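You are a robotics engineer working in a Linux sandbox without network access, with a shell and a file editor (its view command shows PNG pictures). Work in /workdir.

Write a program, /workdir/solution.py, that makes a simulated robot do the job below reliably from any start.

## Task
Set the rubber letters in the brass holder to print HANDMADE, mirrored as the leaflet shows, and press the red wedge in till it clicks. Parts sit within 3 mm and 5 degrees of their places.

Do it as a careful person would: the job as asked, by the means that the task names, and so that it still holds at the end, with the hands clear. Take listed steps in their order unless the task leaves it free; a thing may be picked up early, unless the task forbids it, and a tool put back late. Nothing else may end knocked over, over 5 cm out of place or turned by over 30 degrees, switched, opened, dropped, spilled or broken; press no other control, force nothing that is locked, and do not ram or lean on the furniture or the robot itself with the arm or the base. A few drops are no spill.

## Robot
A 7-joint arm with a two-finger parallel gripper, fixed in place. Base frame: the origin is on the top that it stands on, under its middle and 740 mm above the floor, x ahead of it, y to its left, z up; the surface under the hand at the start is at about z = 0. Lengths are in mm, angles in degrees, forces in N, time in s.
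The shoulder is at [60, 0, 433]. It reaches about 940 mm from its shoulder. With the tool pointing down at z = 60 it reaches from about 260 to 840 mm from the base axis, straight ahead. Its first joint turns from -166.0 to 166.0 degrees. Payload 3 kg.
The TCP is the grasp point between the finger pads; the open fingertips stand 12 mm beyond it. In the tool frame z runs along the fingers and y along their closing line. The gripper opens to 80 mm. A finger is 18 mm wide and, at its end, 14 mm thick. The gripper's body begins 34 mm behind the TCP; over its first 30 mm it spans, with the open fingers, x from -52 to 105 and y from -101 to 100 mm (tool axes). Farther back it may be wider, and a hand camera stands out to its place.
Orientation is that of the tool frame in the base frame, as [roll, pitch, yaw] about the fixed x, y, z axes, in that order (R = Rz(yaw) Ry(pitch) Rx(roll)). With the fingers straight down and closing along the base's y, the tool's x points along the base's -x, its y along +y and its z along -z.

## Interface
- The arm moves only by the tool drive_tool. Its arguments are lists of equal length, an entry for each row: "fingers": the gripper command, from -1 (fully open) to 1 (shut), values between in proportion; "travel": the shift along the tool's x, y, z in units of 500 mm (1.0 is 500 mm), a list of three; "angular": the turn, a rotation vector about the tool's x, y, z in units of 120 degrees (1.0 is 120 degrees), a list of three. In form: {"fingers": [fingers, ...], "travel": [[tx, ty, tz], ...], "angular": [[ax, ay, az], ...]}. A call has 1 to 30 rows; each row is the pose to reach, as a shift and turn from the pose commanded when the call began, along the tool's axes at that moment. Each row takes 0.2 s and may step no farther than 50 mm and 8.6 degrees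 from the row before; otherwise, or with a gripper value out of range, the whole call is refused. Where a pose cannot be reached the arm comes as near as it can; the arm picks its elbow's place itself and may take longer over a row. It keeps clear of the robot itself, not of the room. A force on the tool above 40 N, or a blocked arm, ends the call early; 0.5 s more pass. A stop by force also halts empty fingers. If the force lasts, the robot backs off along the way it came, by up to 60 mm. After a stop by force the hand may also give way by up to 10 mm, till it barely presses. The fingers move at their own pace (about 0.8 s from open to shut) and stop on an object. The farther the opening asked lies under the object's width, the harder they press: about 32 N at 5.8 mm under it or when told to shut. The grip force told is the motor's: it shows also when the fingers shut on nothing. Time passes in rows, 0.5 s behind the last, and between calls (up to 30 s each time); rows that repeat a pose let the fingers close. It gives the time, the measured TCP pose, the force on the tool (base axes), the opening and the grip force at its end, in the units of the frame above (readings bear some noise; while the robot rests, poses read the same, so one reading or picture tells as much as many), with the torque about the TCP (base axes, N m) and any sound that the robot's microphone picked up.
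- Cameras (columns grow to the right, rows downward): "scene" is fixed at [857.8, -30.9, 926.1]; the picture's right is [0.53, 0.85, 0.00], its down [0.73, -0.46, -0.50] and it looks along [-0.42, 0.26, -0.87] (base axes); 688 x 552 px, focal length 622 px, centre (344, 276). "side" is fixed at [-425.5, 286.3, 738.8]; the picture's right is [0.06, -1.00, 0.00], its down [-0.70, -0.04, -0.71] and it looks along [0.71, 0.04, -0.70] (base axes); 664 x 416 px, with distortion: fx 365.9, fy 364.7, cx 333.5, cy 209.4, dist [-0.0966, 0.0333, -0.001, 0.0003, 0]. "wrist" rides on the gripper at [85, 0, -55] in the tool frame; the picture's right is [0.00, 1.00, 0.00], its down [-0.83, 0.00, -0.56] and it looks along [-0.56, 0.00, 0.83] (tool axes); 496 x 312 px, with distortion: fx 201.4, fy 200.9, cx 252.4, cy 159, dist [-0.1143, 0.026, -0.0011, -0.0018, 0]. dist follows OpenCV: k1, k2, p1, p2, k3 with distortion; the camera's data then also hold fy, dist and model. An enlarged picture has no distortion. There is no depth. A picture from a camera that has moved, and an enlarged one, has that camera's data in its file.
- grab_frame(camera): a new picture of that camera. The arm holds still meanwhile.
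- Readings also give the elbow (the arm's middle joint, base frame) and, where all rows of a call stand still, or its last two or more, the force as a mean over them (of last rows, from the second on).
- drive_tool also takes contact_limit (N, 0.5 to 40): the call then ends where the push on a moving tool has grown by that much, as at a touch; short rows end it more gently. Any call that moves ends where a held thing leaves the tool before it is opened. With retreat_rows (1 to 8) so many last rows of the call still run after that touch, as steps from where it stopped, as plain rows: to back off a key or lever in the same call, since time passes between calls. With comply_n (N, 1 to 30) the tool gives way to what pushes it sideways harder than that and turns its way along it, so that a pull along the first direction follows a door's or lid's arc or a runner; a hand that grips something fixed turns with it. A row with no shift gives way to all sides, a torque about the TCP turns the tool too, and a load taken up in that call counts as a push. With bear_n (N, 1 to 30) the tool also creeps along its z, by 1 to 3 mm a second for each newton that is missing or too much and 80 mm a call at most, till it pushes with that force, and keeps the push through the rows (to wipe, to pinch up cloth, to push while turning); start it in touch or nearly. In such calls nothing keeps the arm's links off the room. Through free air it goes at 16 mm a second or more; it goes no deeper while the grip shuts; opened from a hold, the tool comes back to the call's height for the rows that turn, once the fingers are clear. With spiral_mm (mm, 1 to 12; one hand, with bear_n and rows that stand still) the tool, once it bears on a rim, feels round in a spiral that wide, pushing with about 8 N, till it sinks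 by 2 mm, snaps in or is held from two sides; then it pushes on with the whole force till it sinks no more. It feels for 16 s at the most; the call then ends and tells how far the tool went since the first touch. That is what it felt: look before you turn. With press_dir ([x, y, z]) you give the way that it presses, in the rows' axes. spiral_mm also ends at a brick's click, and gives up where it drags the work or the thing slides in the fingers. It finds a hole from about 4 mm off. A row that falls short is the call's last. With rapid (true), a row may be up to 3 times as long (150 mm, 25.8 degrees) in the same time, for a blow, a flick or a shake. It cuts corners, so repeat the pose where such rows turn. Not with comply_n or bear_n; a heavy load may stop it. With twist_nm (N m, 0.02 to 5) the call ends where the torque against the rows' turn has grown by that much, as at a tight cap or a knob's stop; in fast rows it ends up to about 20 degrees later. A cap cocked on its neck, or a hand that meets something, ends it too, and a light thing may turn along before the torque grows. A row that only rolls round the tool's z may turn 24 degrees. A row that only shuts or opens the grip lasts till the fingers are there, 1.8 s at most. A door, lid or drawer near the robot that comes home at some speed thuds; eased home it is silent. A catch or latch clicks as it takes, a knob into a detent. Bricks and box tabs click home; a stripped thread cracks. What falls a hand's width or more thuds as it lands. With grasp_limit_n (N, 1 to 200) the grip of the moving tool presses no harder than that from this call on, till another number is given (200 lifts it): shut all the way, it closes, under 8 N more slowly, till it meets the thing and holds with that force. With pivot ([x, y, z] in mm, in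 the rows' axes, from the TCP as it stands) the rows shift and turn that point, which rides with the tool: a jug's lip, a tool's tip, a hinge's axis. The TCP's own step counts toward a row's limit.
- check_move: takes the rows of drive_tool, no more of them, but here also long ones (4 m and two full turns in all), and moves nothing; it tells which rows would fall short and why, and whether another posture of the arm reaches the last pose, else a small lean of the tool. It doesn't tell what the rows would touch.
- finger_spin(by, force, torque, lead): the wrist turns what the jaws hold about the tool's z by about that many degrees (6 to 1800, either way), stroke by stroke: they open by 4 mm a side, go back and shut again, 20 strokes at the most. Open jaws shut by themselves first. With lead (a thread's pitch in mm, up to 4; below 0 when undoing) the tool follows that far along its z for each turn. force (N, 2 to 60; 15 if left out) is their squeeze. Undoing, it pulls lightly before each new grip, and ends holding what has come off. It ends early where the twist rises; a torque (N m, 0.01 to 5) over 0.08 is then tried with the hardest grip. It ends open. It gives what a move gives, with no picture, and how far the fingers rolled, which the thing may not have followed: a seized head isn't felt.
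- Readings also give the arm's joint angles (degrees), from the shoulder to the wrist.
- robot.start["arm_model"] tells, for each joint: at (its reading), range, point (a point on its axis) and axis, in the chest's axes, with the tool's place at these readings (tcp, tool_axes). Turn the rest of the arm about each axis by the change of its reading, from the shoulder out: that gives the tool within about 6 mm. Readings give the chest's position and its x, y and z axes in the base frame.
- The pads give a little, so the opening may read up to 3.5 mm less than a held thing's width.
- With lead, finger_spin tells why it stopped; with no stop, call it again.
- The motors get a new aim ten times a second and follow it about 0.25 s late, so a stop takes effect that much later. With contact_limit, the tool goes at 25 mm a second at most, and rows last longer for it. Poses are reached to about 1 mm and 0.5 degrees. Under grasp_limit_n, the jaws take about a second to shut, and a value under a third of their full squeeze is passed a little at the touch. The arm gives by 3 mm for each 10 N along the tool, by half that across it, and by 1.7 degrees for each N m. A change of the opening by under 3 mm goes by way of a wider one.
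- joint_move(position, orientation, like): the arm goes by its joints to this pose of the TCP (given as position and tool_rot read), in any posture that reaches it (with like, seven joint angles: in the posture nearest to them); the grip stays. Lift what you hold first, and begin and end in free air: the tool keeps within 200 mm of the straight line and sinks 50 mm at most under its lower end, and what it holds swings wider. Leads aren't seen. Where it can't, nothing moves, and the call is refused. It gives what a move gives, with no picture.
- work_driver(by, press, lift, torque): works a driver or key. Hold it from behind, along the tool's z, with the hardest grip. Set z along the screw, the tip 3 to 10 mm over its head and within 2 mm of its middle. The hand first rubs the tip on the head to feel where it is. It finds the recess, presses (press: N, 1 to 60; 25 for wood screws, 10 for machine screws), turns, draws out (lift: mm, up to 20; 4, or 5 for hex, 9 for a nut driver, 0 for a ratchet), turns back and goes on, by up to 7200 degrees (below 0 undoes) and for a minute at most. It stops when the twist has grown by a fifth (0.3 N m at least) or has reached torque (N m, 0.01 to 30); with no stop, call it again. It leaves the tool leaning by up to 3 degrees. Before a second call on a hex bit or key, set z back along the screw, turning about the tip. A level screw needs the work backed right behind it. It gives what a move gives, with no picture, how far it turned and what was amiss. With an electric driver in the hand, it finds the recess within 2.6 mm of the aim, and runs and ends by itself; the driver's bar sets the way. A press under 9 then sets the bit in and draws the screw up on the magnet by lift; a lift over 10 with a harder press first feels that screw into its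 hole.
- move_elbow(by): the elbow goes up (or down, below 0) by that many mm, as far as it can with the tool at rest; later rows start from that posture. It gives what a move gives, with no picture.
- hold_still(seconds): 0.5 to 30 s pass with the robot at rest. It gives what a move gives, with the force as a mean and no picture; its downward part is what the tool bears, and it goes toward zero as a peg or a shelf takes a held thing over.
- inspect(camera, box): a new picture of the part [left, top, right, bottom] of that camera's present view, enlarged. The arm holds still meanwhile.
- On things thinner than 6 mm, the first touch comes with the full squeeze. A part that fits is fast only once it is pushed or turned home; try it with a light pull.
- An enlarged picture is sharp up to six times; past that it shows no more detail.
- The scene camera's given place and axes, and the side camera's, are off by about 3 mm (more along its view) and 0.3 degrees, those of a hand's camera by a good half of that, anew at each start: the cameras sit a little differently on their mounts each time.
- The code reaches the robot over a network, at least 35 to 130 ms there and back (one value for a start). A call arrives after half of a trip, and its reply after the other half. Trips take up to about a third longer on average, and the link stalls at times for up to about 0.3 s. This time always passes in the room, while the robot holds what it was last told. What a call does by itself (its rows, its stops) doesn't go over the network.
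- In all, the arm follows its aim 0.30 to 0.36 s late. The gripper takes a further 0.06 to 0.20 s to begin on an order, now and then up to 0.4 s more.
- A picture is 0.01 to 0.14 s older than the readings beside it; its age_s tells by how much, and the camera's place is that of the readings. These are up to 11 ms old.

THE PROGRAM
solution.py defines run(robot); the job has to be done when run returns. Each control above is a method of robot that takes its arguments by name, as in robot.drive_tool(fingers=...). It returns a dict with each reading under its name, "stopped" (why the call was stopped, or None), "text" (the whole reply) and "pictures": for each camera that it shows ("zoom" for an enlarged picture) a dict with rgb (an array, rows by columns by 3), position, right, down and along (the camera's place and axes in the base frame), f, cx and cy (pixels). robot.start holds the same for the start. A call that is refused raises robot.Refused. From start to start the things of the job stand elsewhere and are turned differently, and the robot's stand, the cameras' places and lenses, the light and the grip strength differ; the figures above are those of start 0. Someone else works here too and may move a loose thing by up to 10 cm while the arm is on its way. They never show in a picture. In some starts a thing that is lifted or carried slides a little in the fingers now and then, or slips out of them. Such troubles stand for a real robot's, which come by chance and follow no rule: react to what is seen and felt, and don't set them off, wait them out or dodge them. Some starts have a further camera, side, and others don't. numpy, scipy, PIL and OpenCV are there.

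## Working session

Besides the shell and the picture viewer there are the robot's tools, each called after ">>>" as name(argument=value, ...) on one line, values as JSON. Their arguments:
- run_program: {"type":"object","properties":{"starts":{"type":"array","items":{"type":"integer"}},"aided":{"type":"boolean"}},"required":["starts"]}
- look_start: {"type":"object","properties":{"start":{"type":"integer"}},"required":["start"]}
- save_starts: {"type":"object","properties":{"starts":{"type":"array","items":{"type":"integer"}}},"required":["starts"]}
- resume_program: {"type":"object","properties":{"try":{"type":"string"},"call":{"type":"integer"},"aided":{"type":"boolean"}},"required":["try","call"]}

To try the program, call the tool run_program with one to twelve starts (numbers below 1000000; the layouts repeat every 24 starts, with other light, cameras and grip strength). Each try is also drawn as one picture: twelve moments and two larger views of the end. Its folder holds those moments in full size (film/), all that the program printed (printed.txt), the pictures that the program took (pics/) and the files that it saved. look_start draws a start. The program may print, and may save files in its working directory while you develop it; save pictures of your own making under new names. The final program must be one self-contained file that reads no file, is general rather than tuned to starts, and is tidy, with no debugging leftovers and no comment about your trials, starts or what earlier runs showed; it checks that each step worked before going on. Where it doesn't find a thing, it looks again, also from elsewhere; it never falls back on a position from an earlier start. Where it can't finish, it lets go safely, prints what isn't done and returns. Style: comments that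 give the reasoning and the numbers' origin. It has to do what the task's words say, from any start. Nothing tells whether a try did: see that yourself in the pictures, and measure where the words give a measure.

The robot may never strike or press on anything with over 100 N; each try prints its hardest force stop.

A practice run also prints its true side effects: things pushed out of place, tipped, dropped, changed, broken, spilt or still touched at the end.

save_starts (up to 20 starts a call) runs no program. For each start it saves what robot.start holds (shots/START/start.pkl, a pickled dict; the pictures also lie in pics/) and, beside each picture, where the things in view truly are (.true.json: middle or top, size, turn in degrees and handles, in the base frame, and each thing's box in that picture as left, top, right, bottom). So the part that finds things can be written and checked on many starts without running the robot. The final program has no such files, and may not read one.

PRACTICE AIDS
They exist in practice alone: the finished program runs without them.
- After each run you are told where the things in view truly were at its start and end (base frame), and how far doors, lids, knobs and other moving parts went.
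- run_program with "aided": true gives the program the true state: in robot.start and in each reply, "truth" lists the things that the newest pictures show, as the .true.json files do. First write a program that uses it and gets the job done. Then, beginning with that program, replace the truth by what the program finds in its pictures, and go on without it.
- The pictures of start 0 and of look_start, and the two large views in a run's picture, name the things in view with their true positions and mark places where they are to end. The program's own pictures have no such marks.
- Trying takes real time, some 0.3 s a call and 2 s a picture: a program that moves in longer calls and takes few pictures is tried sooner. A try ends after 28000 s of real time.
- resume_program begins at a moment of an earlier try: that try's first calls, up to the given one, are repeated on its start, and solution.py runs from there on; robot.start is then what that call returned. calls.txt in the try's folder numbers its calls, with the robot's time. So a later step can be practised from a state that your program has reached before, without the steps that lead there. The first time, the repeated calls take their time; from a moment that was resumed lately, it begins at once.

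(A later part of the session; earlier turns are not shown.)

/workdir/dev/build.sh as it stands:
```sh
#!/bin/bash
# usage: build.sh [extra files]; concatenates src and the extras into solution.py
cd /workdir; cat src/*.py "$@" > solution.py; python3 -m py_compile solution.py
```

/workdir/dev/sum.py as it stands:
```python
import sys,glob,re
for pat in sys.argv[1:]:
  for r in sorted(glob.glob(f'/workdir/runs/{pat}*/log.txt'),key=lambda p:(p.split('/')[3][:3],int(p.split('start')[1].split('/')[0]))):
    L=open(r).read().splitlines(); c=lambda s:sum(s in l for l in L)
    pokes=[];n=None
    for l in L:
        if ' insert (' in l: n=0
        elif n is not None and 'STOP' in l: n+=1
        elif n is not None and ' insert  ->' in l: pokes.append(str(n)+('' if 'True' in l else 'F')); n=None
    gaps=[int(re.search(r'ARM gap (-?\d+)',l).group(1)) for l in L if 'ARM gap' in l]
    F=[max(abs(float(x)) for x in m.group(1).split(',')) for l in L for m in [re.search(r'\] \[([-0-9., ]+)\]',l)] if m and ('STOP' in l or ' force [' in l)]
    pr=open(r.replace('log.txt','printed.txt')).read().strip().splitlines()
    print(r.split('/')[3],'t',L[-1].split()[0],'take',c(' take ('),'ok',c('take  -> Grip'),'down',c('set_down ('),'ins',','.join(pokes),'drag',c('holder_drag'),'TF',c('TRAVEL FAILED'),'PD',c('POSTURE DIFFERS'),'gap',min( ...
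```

```bash
cd /workdir; ls runs/025_start137 2>&1 | head; python dev/sum.py 025; for f in runs/025_start*/log.txt; do echo "$(dirname $f | cut -c10-) cal $(grep 'fit solved' $f | sed -E 's/.*\] ([01]\.[0-9]+) .*/\1/' | sort -r | head -1) slides: $(grep -E ' mv [0-9]+ (2.5|5.5) | mv [0-9]+ 4 (ok|TOUCH) \[ *[-0-9.]+ +[-0-9.]+ +([0-9]|10)\.' $f | sed -E 's/.*mv [0-9]+ ([0-9.]+) (.)[A-Za-z]* \[ *([-0-9.]+).*/\1\2\3/; s/^2.5/| /' | tr '\n' ' ')"; echo "    worst row: $(grep '  row ' $f | grep -oE '[a-z][+-][0-9.]+' | sed -E 's/^[a-z]//' | sort -g | sed -n '1p;$p' | tr '\n' ' ') confirmFalse $(grep -c 'confirm  -> False' $f) seatedNone $(( $(grep -c 'seated (' $f) - $(grep -c 'seated  ->' $f) ))"; done
```

```text
ls: cannot access 'runs/025_start137': No such file or directory
025_start45 t 756.2 take 10 ok 10 down 1 ins 3,2,2,3,2,4,1,2,2 drag 0 TF 0 PD 1 gap 99 F 5.8 stock 1 | HANDMADE is set, and the  pictures 132 real 1081 0
025_start123 t 843.5 take 10 ok 10 down 1 ins 3,2,4,2,1,2,7,1,1 drag 0 TF 0 PD 5 gap 23 F 4.5 stock 1 | HANDMADE is set, and the  pictures 136 real 1176 0
025_start132 t 799.9 take 11 ok 10 down 1 ins 2,1,4,1,3,6,1,2,1 drag 0 TF 0 PD 1 gap 99 F 3.5 stock 1 | HANDMADE is set, and the  pictures 134 real 1145 0
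025_start133 t 821.4 take 14 ok 12 down 3 ins 1,1,2,1,2,1,0,2,2 drag 0 TF 0 PD 0 gap 116 F 5.2 stock 5 | HANDMADE is set, and the  pictures 148 real 1193 0
025_start134 t 816.7 take 12 ok 11 down 2 ins 2,2,2,2,3,2,4,4,4 drag 0 TF 0 PD 2 gap 99 F 5.0 stock 1 | HANDMADE is set, and the  pictures 133 real 1146 0
025_start135 t 874.8 take 12 ok 12 down 1 ins 2,2,2,2,2,1,2,3,3 drag 0 TF 1 PD 1 gap 116 F 4.6 stock 3 | HANDMADE is set, and the  pictures 147 real 1189 2
025_start136 t 732.0 take 10 ok 10 down 1 ins 3,2,2,4,2,2,3,2,1 drag 0 TF 0 PD 0 gap 24 F 3.7 stock 1 | HANDMADE is set, and the  pictures 133 real 1059 0
025_start138 t 830.0 take 11 ok 11 down 2 ins 4,4,1,2,2,4,2,4,3 drag 0 TF 0 PD 3 gap 99 F 4.0 stock 1 | HANDMADE is set, and the  pictures 135 real 1142 0
025_start139 t 610.6 take 9 ok 9 down 0 ins 3,3,2,2,2,2,2,2,1 drag 0 TF 0 PD 1 gap 99 F 7.2 stock 1 | HANDMADE is set, and the  pictures 121 real 919  0
025_start140 t 863.9 take 12 ok 11 down 2 ins 3,2,1,2,3,1,2,2,2 drag 0 TF 0 PD 3 gap 21 F 3.4 stock 2 | HANDMADE is set, and the  pictures 140 real 1197 0
025_start143 t 791.0 take 11 ok 10 down 1 ins 2,1,2,2,2,1,2,2,1 drag 0 TF 0 PD 1 gap 5 F 4.4 stock 1 | HANDMADE is set, and the  pictures 130 real 1093 0
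start123 cal 0.76 slides: | T0.8 4T0.8 5.5o0.6 | T0.3 | T0.7 4T0.7 | T0.5 | o-0.1 | T0.2 | T-0.2 | o-0.6 | o-0.2 
    worst row: -0.5 +0.5  confirmFalse 0 seatedNone 0
start132 cal 0.77 slides: | T0.3 | o0.3 | T1.2 4T1.2 5.5T0.4 | o0.2 | T-0.3 | T2. 4T0.2 | o-1.5 | T1.1 4o-0.5 | o-0.6 
    worst row: -0.5 +1.5  confirmFalse 0 seatedNone 0
start133 cal 0.77 slides: | T0.2 | o0.2 | T0.2 | o-0. | T-0.1 | o0.5 | o-0. | T0. | T-0.4 
    worst row: -1.0 +1.3  confirmFalse 0 seatedNone 0
start134 cal 0.75 slides: | T0.3 | T-0.1 | T1.1 4o0.5 | T0.3 | T0.7 4T0.2 | T-0.1 | T0.1 | T0.4 | T0.2 
    worst row: -1.0 +1.5  confirmFalse 0 seatedNone 0
start135 cal 0.78 slides: | T1.1 4o0.9 5.5o-1.2 | o-0.4 | T0.7 | T0.4 | T0.4 | o0.8 4o-0.4 | T-0.2 | T1.1 4o0.7 | T0.1 
    worst row: -1.1 +2.1  confirmFalse 0 seatedNone 0
start136 cal 0.78 slides: | T0.8 4T0.9 5.5o0.7 | T0.5 | T0.6 | T1. 4T0.6 | T0.2 | T0.5 | T-0.2 | T-0.1 | o-1.3 
    worst row: -1.2 +1.0  confirmFalse 0 seatedNone 0
start138 cal 0.77 slides: | T0.6 | T-0. | o0. | T0.8 4o0.6 | T0.2 | T-0.2 | T0.6 | T0.2 | o-0.4 
    worst row: -0.7 +1.8  confirmFalse 0 seatedNone 0
start139 cal 0.75 slides: | T0.9 4T0.9 5.5o0.7 | T0.7 4T0.7 5.5o0.2 | T0.2 | T0.7 4o0.1 | T0.5 | T0.3 | T0.6 | T0.9 4o-0.5 | o-1.1 
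    worst row: -0.2 +2.2  confirmFalse 0 seatedNone 0
start140 cal 0.79 slides: | T0.6 | T0.2 | o0.5 | T0.7 | T0.5 | o0. | T0.2 | T0.7 | o-0.2 
    worst row: -0.5 +1.3  confirmFalse 0 seatedNone 0
start143 cal 0.72 slides: | T-0.1 | o-0.2 | T0.9 4o0.6 | T-0. | T0.5 | o-0.3 | T-0.7 | T-0.4 | o-1. 
    worst row: -1.0 +1.3  confirmFalse 0 seatedNone 0
start45 cal 0.77 slides: | T2.4 4T2.3 5.5o1.6 | T3.3 4T2.2 5.5o1.2 | T0.7 | T1.2 4o0.5 | T0.4 | T0.9 4o0.5 | o-0.6 | T0.7 | T0.1 
    worst row: -1.0 +1.6  confirmFalse 0 seatedNone 1
```

```bash
cd /workdir && dev/build.sh && python /tmp/unused.py; wc solution.py; ls src dev runs | head -80
```

```text
unused top ['run']
View unused methods [] unused attrs set()
Shape unused methods [] unused attrs set()
Piece unused methods [] unused attrs set()
Kinematics unused methods [] unused attrs set()
Room unused methods [] unused attrs set()
Stuck unused methods [] unused attrs set()
Arm unused methods [] unused attrs set()
Bench unused methods [] unused attrs set()
Planner unused methods [] unused attrs set()
Job unused methods [] unused attrs set()
undefined []
no docstring ['__init__', 'refine', '__init__', '__init__', '__init__', '__init__', '__init__', 'free', 'over', 'complete']
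  2214  15004 117859 solution.py
dev:
build.sh
ed.py
faults.py
kin0.py
leaf.pkl
lg.sh
lib.py
measure.py
mont.py
mounts.pkl
sum.py
t_17.py
t_cal3.py
t_cal4.py
t_d5.py
t_d6.py
t_d7.py
t_dims.py
t_dims2.py
t_dims3.py
t_dims4.py
t_find.py
t_g.py
t_gap.py
t_h.py
t_leaf.py
t_p2.py
t_plan.py
t_plate.py
t_prof.py
t_read.py
t_route.py
t_seat.py
t_seat2.py
t_sheet.py
t_w.py
t_wall.py
table.py
trace.py
trace_insert.py
u.py
x0.py
x1.py
x2.py
x_lean.py

runs:
002_start1
004_start19
005_start19
006_start19
007_start11
007_start12
007_start18
007_start3
008_start1
009_start1
010_start14
011_start19
012_start19
013_start19
014_start0
014_start14
014_start3
015_start3
016_start0
017_start0
017_start13
017_start14
017_start2
017_start3
017_start5
017_start6
017_start7
018_start1
018_start10
018_start11
018_start12
018_start13
```

```bash
cd /workdir && sed -n 1,400p solution.py
```

```text
"""Sets the rubber letters in the brass holder to print HANDMADE and locks them with the wedge.

Lengths are in mm, angles in degrees, forces in N. A pose is a 4 x 4 matrix into the base frame.
"""
import collections
import copy
import itertools

import cv2
import numpy as np
from scipy.optimize import minimize
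from scipy.spatial import ConvexHull
from scipy.spatial.transform import Rotation


# ---------------------------------------------------------------------------------------------
# Poses and pictures
# ---------------------------------------------------------------------------------------------

UP = np.array([0.0, 0.0, 1.0])


def pose(at=(0, 0, 0), rot=None):
    out = np.eye(4)
    out[:3, 3] = at
    if rot is not None:
        out[:3, :3] = rot
    return out


def shift(x=0.0, y=0.0, z=0.0):
    return pose((x, y, z))


def turn(axis, angle):
    return pose(rot=Rotation.from_euler(axis, angle, degrees=True).as_matrix())


def nudge(step):
    """The pose of a small step: three shifts and a rotation vector."""
    return pose(step[:3], Rotation.from_rotvec(step[3:6], degrees=True).as_matrix())


def step_of(T):
    return np.r_[T[:3, 3], Rotation.from_matrix(T[:3, :3]).as_rotvec(degrees=True)]


def inverse(T):
    return pose(-T[:3, :3].T @ T[:3, 3], T[:3, :3].T)


def apply(T, points):
    return np.asarray(points, float) @ T[:3, :3].T + T[:3, 3]


def heading(vector):
    return np.degrees(np.arctan2(vector[1], vector[0]))


def length(vector):
    return np.linalg.norm(vector, axis=-1)


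def apart(A, B):
    """Distance and angle between two poses."""
    step = step_of(inverse(A) @ B)
    return length(step[:3]), length(step[3:])


def corners(low, high):
    return np.array(list(itertools.product(*zip(low, high))), float)


def skin(low, high, pitch):
    """Points all over the faces of a box."""
    axes = [np.linspace(a, b, max(2, int(np.ceil((b - a) / pitch)) + 1)) for a, b in zip(low, high)]
    points = np.array(list(itertools.product(*axes)))
    return points[(np.isclose(points, low) | np.isclose(points, high)).any(1)]


def box(frame, low, high):
    """A box: the pose of its middle and its half sizes."""
    low, high = np.array(low, float), np.array(high, float)
    return frame @ pose((low + high) / 2), (high - low) / 2


def moved(T, boxes):
    return [(T @ middle, half) for middle, half in boxes]


def gap_to(obstacle, points):
    """Distance of points from a box, below 0 inside it."""
    middle, half = obstacle
    local = inverse(middle)[:3].astype(np.float32)
    flat = np.moveaxis(points, -1, 0).reshape(3, -1).astype(np.float32, copy=False)
    over = np.abs(local[:, :3] @ flat + local[:, 3:]) - np.float32(half)[:, None]
    gaps = np.sqrt((np.maximum(over, 0) ** 2).sum(0)) + np.minimum(over.max(0), 0)
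    return gaps.reshape(np.shape(points)[:-1])


def hidden(boxes, eye, points, grow=-0.4):
    """Whether a box, grown by that much, is between an eye and each point."""
    blocked = np.zeros(np.broadcast(eye, points).shape[:-1], bool)
    for middle, half in boxes:
        begin, end = apply(inverse(middle), eye), apply(inverse(middle), points)
        cuts = [(side * (half + grow) - begin) / (end - begin + 1e-9) for side in (-1, 1)]
        blocked |= np.minimum(*cuts).max(-1).clip(0) < np.maximum(*cuts).min(-1).clip(None, 1)
    return blocked


def sample(image, pixels):
    """Bilinear values of an image at an array of pixels, shaped (rows, columns, 2)."""
    pixels = np.clip(pixels, -1e4, 1e4).astype(np.float32)
    return cv2.remap(image, pixels, None, cv2.INTER_LINEAR, borderMode=cv2.BORDER_REPLICATE)


def blur(image, sigma):
    return cv2.GaussianBlur(image, (0, 0), sigma)


class View:
    """A picture as a pinhole camera would take it, with the camera's pose."""

    def __init__(self, picture, mount=None):
        axes = np.array([picture["right"], picture["down"], picture["along"]], float).T
        self.told = pose(picture["position"], Rotation.from_matrix(axes).as_matrix())
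        self.pose = self.told if mount is None else self.told @ mount
        self.K = np.array([[picture["f"], 0, picture["cx"]],
                           [0, picture.get("fy") or picture["f"], picture["cy"]], [0, 0, 1]], float)
        self.dist = np.array(picture["dist"] if picture.get("dist") is not None else np.zeros(5))
        rgb = np.ascontiguousarray(picture["rgb"][..., :3])
        if self.dist.any():
            rgb = cv2.undistort(rgb, self.K, self.dist)
        self.rgb = rgb.astype(np.float32)
        self.size = np.array(rgb.shape[1::-1])
        self.screens = []  # boxes that were in the way when it was taken

    @property
    def eye(self):
        return self.pose[:3, 3]

    def depth(self, points):
        return apply(inverse(self.pose), points)[..., 2]

    def scale(self, point):
        """Pixels for each mm at that point."""
        return self.K[0, 0] / max(self.depth(point), 1.0)

    def project(self, points):
        rays = apply(inverse(self.pose), points) @ self.K.T
        return rays[..., :2] / np.maximum(rays[..., 2:], 1e-3)

    def shows(self, points, border=0):
        pixels = self.project(points)
        return ((pixels >= border) & (pixels <= self.size - 1 - border)).all(-1) & (self.depth(points) > 1)

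    def on_plane(self, pixels, point, normal=UP):
        """Where the rays through these pixels meet a plane that faces the camera."""
        pixels = np.asarray(pixels, float)
        rays = np.concatenate([pixels, np.ones_like(pixels[..., :1])], -1)
        rays = rays @ np.linalg.inv(self.K).T @ self.pose[:3, :3].T
        return self.eye + rays * ((point - self.eye) @ normal) / np.minimum(rays @ normal, -1e-6)[..., None]

    def around(self, point, scale, half):
        """The square of the view round a point, at that many pixels for each mm; black beyond its edges."""
        zoom = scale / self.scale(point)
        warp = np.c_[np.eye(2) * zoom, half - zoom * self.project(point)]
        part = copy.copy(self)
        part.K, part.size = np.vstack([warp, (0, 0, 1)]) @ self.K, np.full(2, 2 * half + 1)
        part.rgb = cv2.warpAffine(blur(self.rgb, 0.4 / zoom), warp, (2 * half + 1,) * 2)
        return part

    def flatten(self, image, plane, cell, size, border=cv2.BORDER_REPLICATE):
        """An image of this view, resampled in cells on the xy plane of a pose, from its origin."""
        local = inverse(self.pose) @ plane
        warp = self.K @ np.c_[local[:3, :2] * cell, local[:3, 3]]
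        return cv2.warpPerspective(image, warp, size, flags=cv2.INTER_LINEAR | cv2.WARP_INVERSE_MAP,
                                   borderMode=border)


# ---------------------------------------------------------------------------------------------
# The leaflet: it is the one tall thing among the parts, and it tells how the bench runs
# ---------------------------------------------------------------------------------------------

# Its frame: the origin is the middle of its lower edge, x runs along it, y points to the wall.
# The sheet is an A3 page that leans back at 62 degrees on a stand 193 mm deep.
SHEET_WIDTH, SHEET_HEIGHT, SHEET_SLOPE, STAND_DEPTH = 420, 297, 62, 193
# The title and the twelve drawings as strokes on the sheet, as measured on rectified pictures.
SHEET_STROKES = [(-182, 284, -20, 284), (-181, 227, -114, 213), (-49, 208, -8, 201), (41, 210, 92, 201),
                 (132, 212, 191, 202), (-180, 128, -110, 115), (-88, 129, -12, 116), (13, 129, 79, 117),
                 (113, 129, 170, 119), (-191, 41, -142, 32), (-90, 41, -51, 34), (16, 56, 84, 44),
                 (115, 45, 185, 45)]


def sheet_pattern(cell):
    """How much darker than its surroundings each cell of the sheet is."""
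    ink = np.zeros((SHEET_HEIGHT, SHEET_WIDTH), np.float32)
    for u0, v0, u1, v1 in SHEET_STROKES:
        cv2.line(ink, (u0 + SHEET_WIDTH // 2, v0), (u1 + SHEET_WIDTH // 2, v1), 1.0, 22)
    ink = blur(ink, 0.6 * cell) - blur(ink, 25)
    ink = ink[cell:-cell:cell, cell:-cell:cell]
    return ink - ink.mean()


def sheet_match(view, blue, frame, pattern, cell, slide=0):
    """Correlation of a view with the sheet, for each cell that the frame may slide along its x."""
    plane = frame @ turn("x", SHEET_SLOPE) @ shift(cell - SHEET_WIDTH / 2 - slide * cell, cell)
    if apply(inverse(plane), view.eye)[2] < 40:
        return np.zeros(2 * slide + 1)
    flat = view.flatten(blue, plane, cell, (pattern.shape[1] + 2 * slide, pattern.shape[0]),
                        cv2.BORDER_CONSTANT)
    along = apply(plane, np.outer(np.arange(flat.shape[1]), (cell, 0, 0)) + (0, SHEET_HEIGHT / 2, 0))
    seen = ((flat > 2.5) & (view.depth(along) > 60)).astype(np.float32)
    around = blur(flat * seen, 25 / cell) / (blur(seen, 25 / cell) + 1e-3)
    ink = np.clip(around - flat, -0.2, 0.4) * seen
    # The floor under the energy keeps a bare wall from matching by its noise.
    energy = np.convolve((ink * ink).sum(0), np.ones(pattern.shape[1]), "valid") + 0.003 * pattern.size
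    return cv2.matchTemplate(ink, pattern, cv2.TM_CCORR)[0] / np.sqrt(energy * (pattern ** 2).sum())


def locate_leaflet(views, guess=None):
    """The leaflet's frame and the best correlation that a view has with it."""
    blues = [blur(np.log(view.rgb[..., 2] + 15), 1.2) for view in views]

    def refine(frame, cell):
        pattern = sheet_pattern(cell)

        def matches(step):
            there = frame @ shift(*step[:2]) @ turn("z", step[2])
            return np.array([sheet_match(v, b, there, pattern, cell)[0] for v, b in zip(views, blues)])

        found = minimize(lambda step: -(np.maximum(matches(step), 0) ** 2).sum(), np.zeros(3),
                         method="Nelder-Mead",
                         options=dict(initial_simplex=np.vstack([np.zeros(3), np.diag([8, 8, 2.0])]),
                                      xatol=0.3, fatol=1e-3))
        return -found.fun, frame @ shift(*found.x[:2]) @ turn("z", found.x[2]), matches(found.x).max()

    guesses = [guess]
    if guess is None:
        # It faces the robot from within the arm's reach; every such place is tried in coarse steps.
        cell, slide, tried = 12, 70, []
        pattern = sheet_pattern(cell)
        for yaw, away in itertools.product(range(0, 360, 4), range(200, 860, 14)):
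            frame = turn("z", yaw) @ shift(y=away)
            score = sum(np.maximum(sheet_match(v, b, frame, pattern, cell, slide), 0) ** 2
                        for v, b in zip(views, blues))
            tried.append((score.max(), frame @ shift((score.argmax() - slide) * cell)))
        guesses = [frame for _, frame in sorted(tried, key=lambda entry: -entry[0])[:6]]
    return max((refine(frame, 6) for frame in guesses), key=lambda entry: entry[0])[1:]


def square_to_wall(views, leaflet, screens):
    """The leaflet's frame turned square to the wall behind it, at whose foot the bench's blue ends."""
    # The stand's back is at the wall, give or take what a few degrees make over its width.
    line = np.outer(np.arange(-660, 661, 10), (1, 0, 0))
    tried = list(itertools.product(np.arange(-9, 9.1, 0.5), range(182, 219, 3)))
    sides = [np.array([apply(leaflet @ turn("z", yaw), line + (0, away + y, 0)) for yaw, away in tried])
             for y in (-10, 10)]
    scores = np.zeros(len(tried))
    for view in views:
        plain = np.all([view.shows(side, 3) & ~hidden(screens, view.eye, side, 15) for side in sides], 0)
        bench, wall = (sample(blur(tints(view.rgb)[..., 0], 0.7), view.project(side)) for side in sides)
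        # The step is about 0.1; the cap keeps pieces that stand on the line from counting for more.
        scores += (plain * np.clip(wall - bench, -0.15, 0.15)).sum(1)
    return leaflet @ turn("z", tried[scores.argmax()][0])


# ---------------------------------------------------------------------------------------------
# Fitting solid models to the edges in pictures
# ---------------------------------------------------------------------------------------------

class Shape:
    """Convex parts, and outlines drawn on them, as points along their edges.

    An outline is a closed polygon with the normal of the face that bears it.
    """

    def __init__(self, parts, outlines=(), pitch=1.5):
        self.vertices = np.vstack(parts)
        self.half = np.abs(self.vertices).max(0)
        self.planes, lines = [], []
        for part in parts:
            planes = np.unique(ConvexHull(part).equations.round(5), axis=0)
            self.planes.append(planes)
            on_plane = np.abs(part @ planes[:, :3].T + planes[:, 3]) < 1e-2
            for a, b in itertools.combinations(range(len(part)), 2):
                normals = planes[on_plane[a] & on_plane[b], :3]
                if len(normals) == 2:
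                    lines.append((part[a], part[b], *normals))
        for polygon, normal in outlines:
            lines += [(a, b, normal, normal) for a, b in zip(polygon, np.roll(polygon, -1, 0))]
        rows = []
        for a, b, first, second in lines:
            count = int(round(length(b - a) / pitch))
            rows += [(a + (b - a) * (k + 0.5) / count, (b - a) / length(b - a), first, second)
                     for k in range(count)]
        self.points, self.along, *self.normals = np.array(rows, float).transpose(1, 0, 2)

    def hides(self, eye, points):
        """Whether the shape is between an eye and each point, all in its own frame."""
        blocked = np.zeros(len(points), bool)
        for planes in self.planes:
            start = points @ planes[:, :3].T + planes[:, 3] + 0.15  # a point on a face is not hidden by it
            rate = (eye - points) @ planes[:, :3].T
            cross = -start / np.where(np.abs(rate) < 1e-9, 1e-9, rate)
            enter = np.where(rate < 0, cross, 0).max(1).clip(0)
            blocked |= enter < np.where(rate >= 0, cross, 1).min(1).clip(None, 1)
        return blocked

    def edges(self, view, T, bold=False):
        """The edge points that a view shows, with their normals in the picture.

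        Soft creases between two faces that are both in view are left out: they hardly show.
        The bold edges are the outer contour and the outlines.
        """
        eye = apply(inverse(T), view.eye)
        first, second = (((eye - self.points) * normal).sum(1) > 0 for normal in self.normals)
        bend = (self.normals[0] * self.normals[1]).sum(1)
        keep = (first | second) & ~(first & second & (bend > 0.5) & (bend < 0.999))
        keep &= ~self.hides(eye, self.points) & view.shows(apply(T, self.points), 3)
        if bold:
            behind = self.points + (self.points - eye)
            keep &= (bend > 0.999) | ((first ^ second) & ~self.hides(eye, behind))
        keep[keep] = ~hidden(view.screens, view.eye, apply(T, self.points[keep]))
        points = self.points[keep]
        along = view.project(apply(T, points + 0.2 * self.along[keep])) - view.project(apply(T, points))
        return points, along[:, ::-1] * (1, -1) / (length(along)[:, None] + 1e-9)


def tints(rgb):
    """Red over blue and red over green, as logarithms, which a shadow hardly changes."""
    logs = np.log(rgb + 8)
    return logs[..., :1] - logs[..., 2:0:-1]


def find_edges(view, pixels, normals, reach, by_tint):
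    """For each point, the offset along its normal of the likeliest edge, and that edge's contrast.

    Tint alone passes over shadows and highlights; plain colours place an edge without bias.
    """
    sigma = max(0.8, reach / 7)
    offsets = np.linspace(-reach - sigma, reach + sigma, 41)
    profile = sample(blur(view.rgb, sigma), pixels[:, None] + offsets[:, None] * normals[:, None])
    if by_tint:
        profile = 0.5 * tints(profile)
    else:
        profile = profile @ np.array([[0.25, 0.25, 0.25], [1.2, 0, -1.2], [1.2, -1.2, 0]]).T
        profile /= profile[..., :1].mean(1, keepdims=True) + 20
    slope = length(np.gradient(profile, offsets, axis=1)) * sigma
    peak = (slope[:, 1:-1] >= slope[:, :-2]) & (slope[:, 1:-1] > slope[:, 2:])
    best = (peak * np.sqrt(slope[:, 1:-1]) * np.exp(-0.7 * (offsets[1:-1] / reach) ** 2)).argmax(1)
    rows = np.arange(len(pixels))
    before, at, after = (slope[rows, best + k] for k in range(3))
    between = np.clip(0.5 * (after - before) / (2 * at - before - after + 1e-9), -0.5, 0.5)
    return offsets[best + 1] + between * (offsets[1] - offsets[0]), at * peak[rows, best]


def fit(views, shape, T, spread, axes=np.eye(3), reaches=(3, 2, 1.2, 0.8, 0.6), mount=None):
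    """Moves a shape till its edges lie on those in the views; gives its pose and the share that do.

    The spread says how far it may be from T: three shifts and three turns along the given axes.
    Each round looks for edges within one of the reaches; the wide ones use only the bold edges and
    tint, so as not to catch on a parallel edge nearby. With a mount, the hand camera's place is
    solved for too and given as a third result.
    """
    frame = pose(T[:3, 3], axes)
    # The hand camera is said to be off by about 1.7 mm and 0.17 degrees.
    spread = np.array([*spread, *([2, 2, 2, 0.2, 0.2, 0.2] if mount is not None else [])], float)
    state = np.r_[np.zeros(6), step_of(mount) if mount is not None else []]

    def placed(state):
        if mount is not None:
            for view in views:
                view.pose = view.told @ nudge(state[6:])
        return frame @ nudge(state) @ inverse(frame) @ T

    def across(state):
        """Where each edge point lies along its normal, in mm."""
        now = placed(state)
        return np.concatenate([(view.project(apply(now, points)) * normals).sum(1) / scale
                               for view, points, normals, scale in seen])

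    share = 0.0
    for reach in reaches:
        now, seen, offsets, contrast = placed(state), [], [], []
        for view in views:
            points, normals = shape.edges(view, now, bold=reach > 1.5)
            if len(points):
                scale = view.scale(apply(now, points.mean(0)))
                found = find_edges(view, view.project(apply(now, points)), normals, max(reach * scale, 2),
                                   by_tint=reach > 1.5)
                seen.append((view, points, normals, scale))
                offsets.append(found[0] / scale)
                contrast.append(found[1])
        if sum(map(len, offsets)) < 20:
            share = 0.0
            break
        offsets, contrast, here = np.concatenate(offsets), np.concatenate(contrast), across(state)
        slopes = np.array([across(state + 0.01 * unit) - here for unit in np.eye(len(state))]).T / 0.01
        # Sensor noise gives contrasts up to about 0.015. An edge point counts as good to 0.4 mm,
```

```bash
cd /workdir && cat src/*.py | diff -q - solution.py; grep -n "truth\|open(\|pickle\|import " solution.py; md5sum solution.py; cp solution.py /workdir/dev/final_candidate_1.py
```

```text
5:import collections
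6:import copy
7:import itertools
9:import cv2
10:import numpy as np
11:from scipy.optimize import minimize
12:from scipy.spatial import ConvexHull
13:from scipy.spatial.transform import Rotation
5e49a0e3236c41b74b8a62c97cfb54bf  solution.py
```

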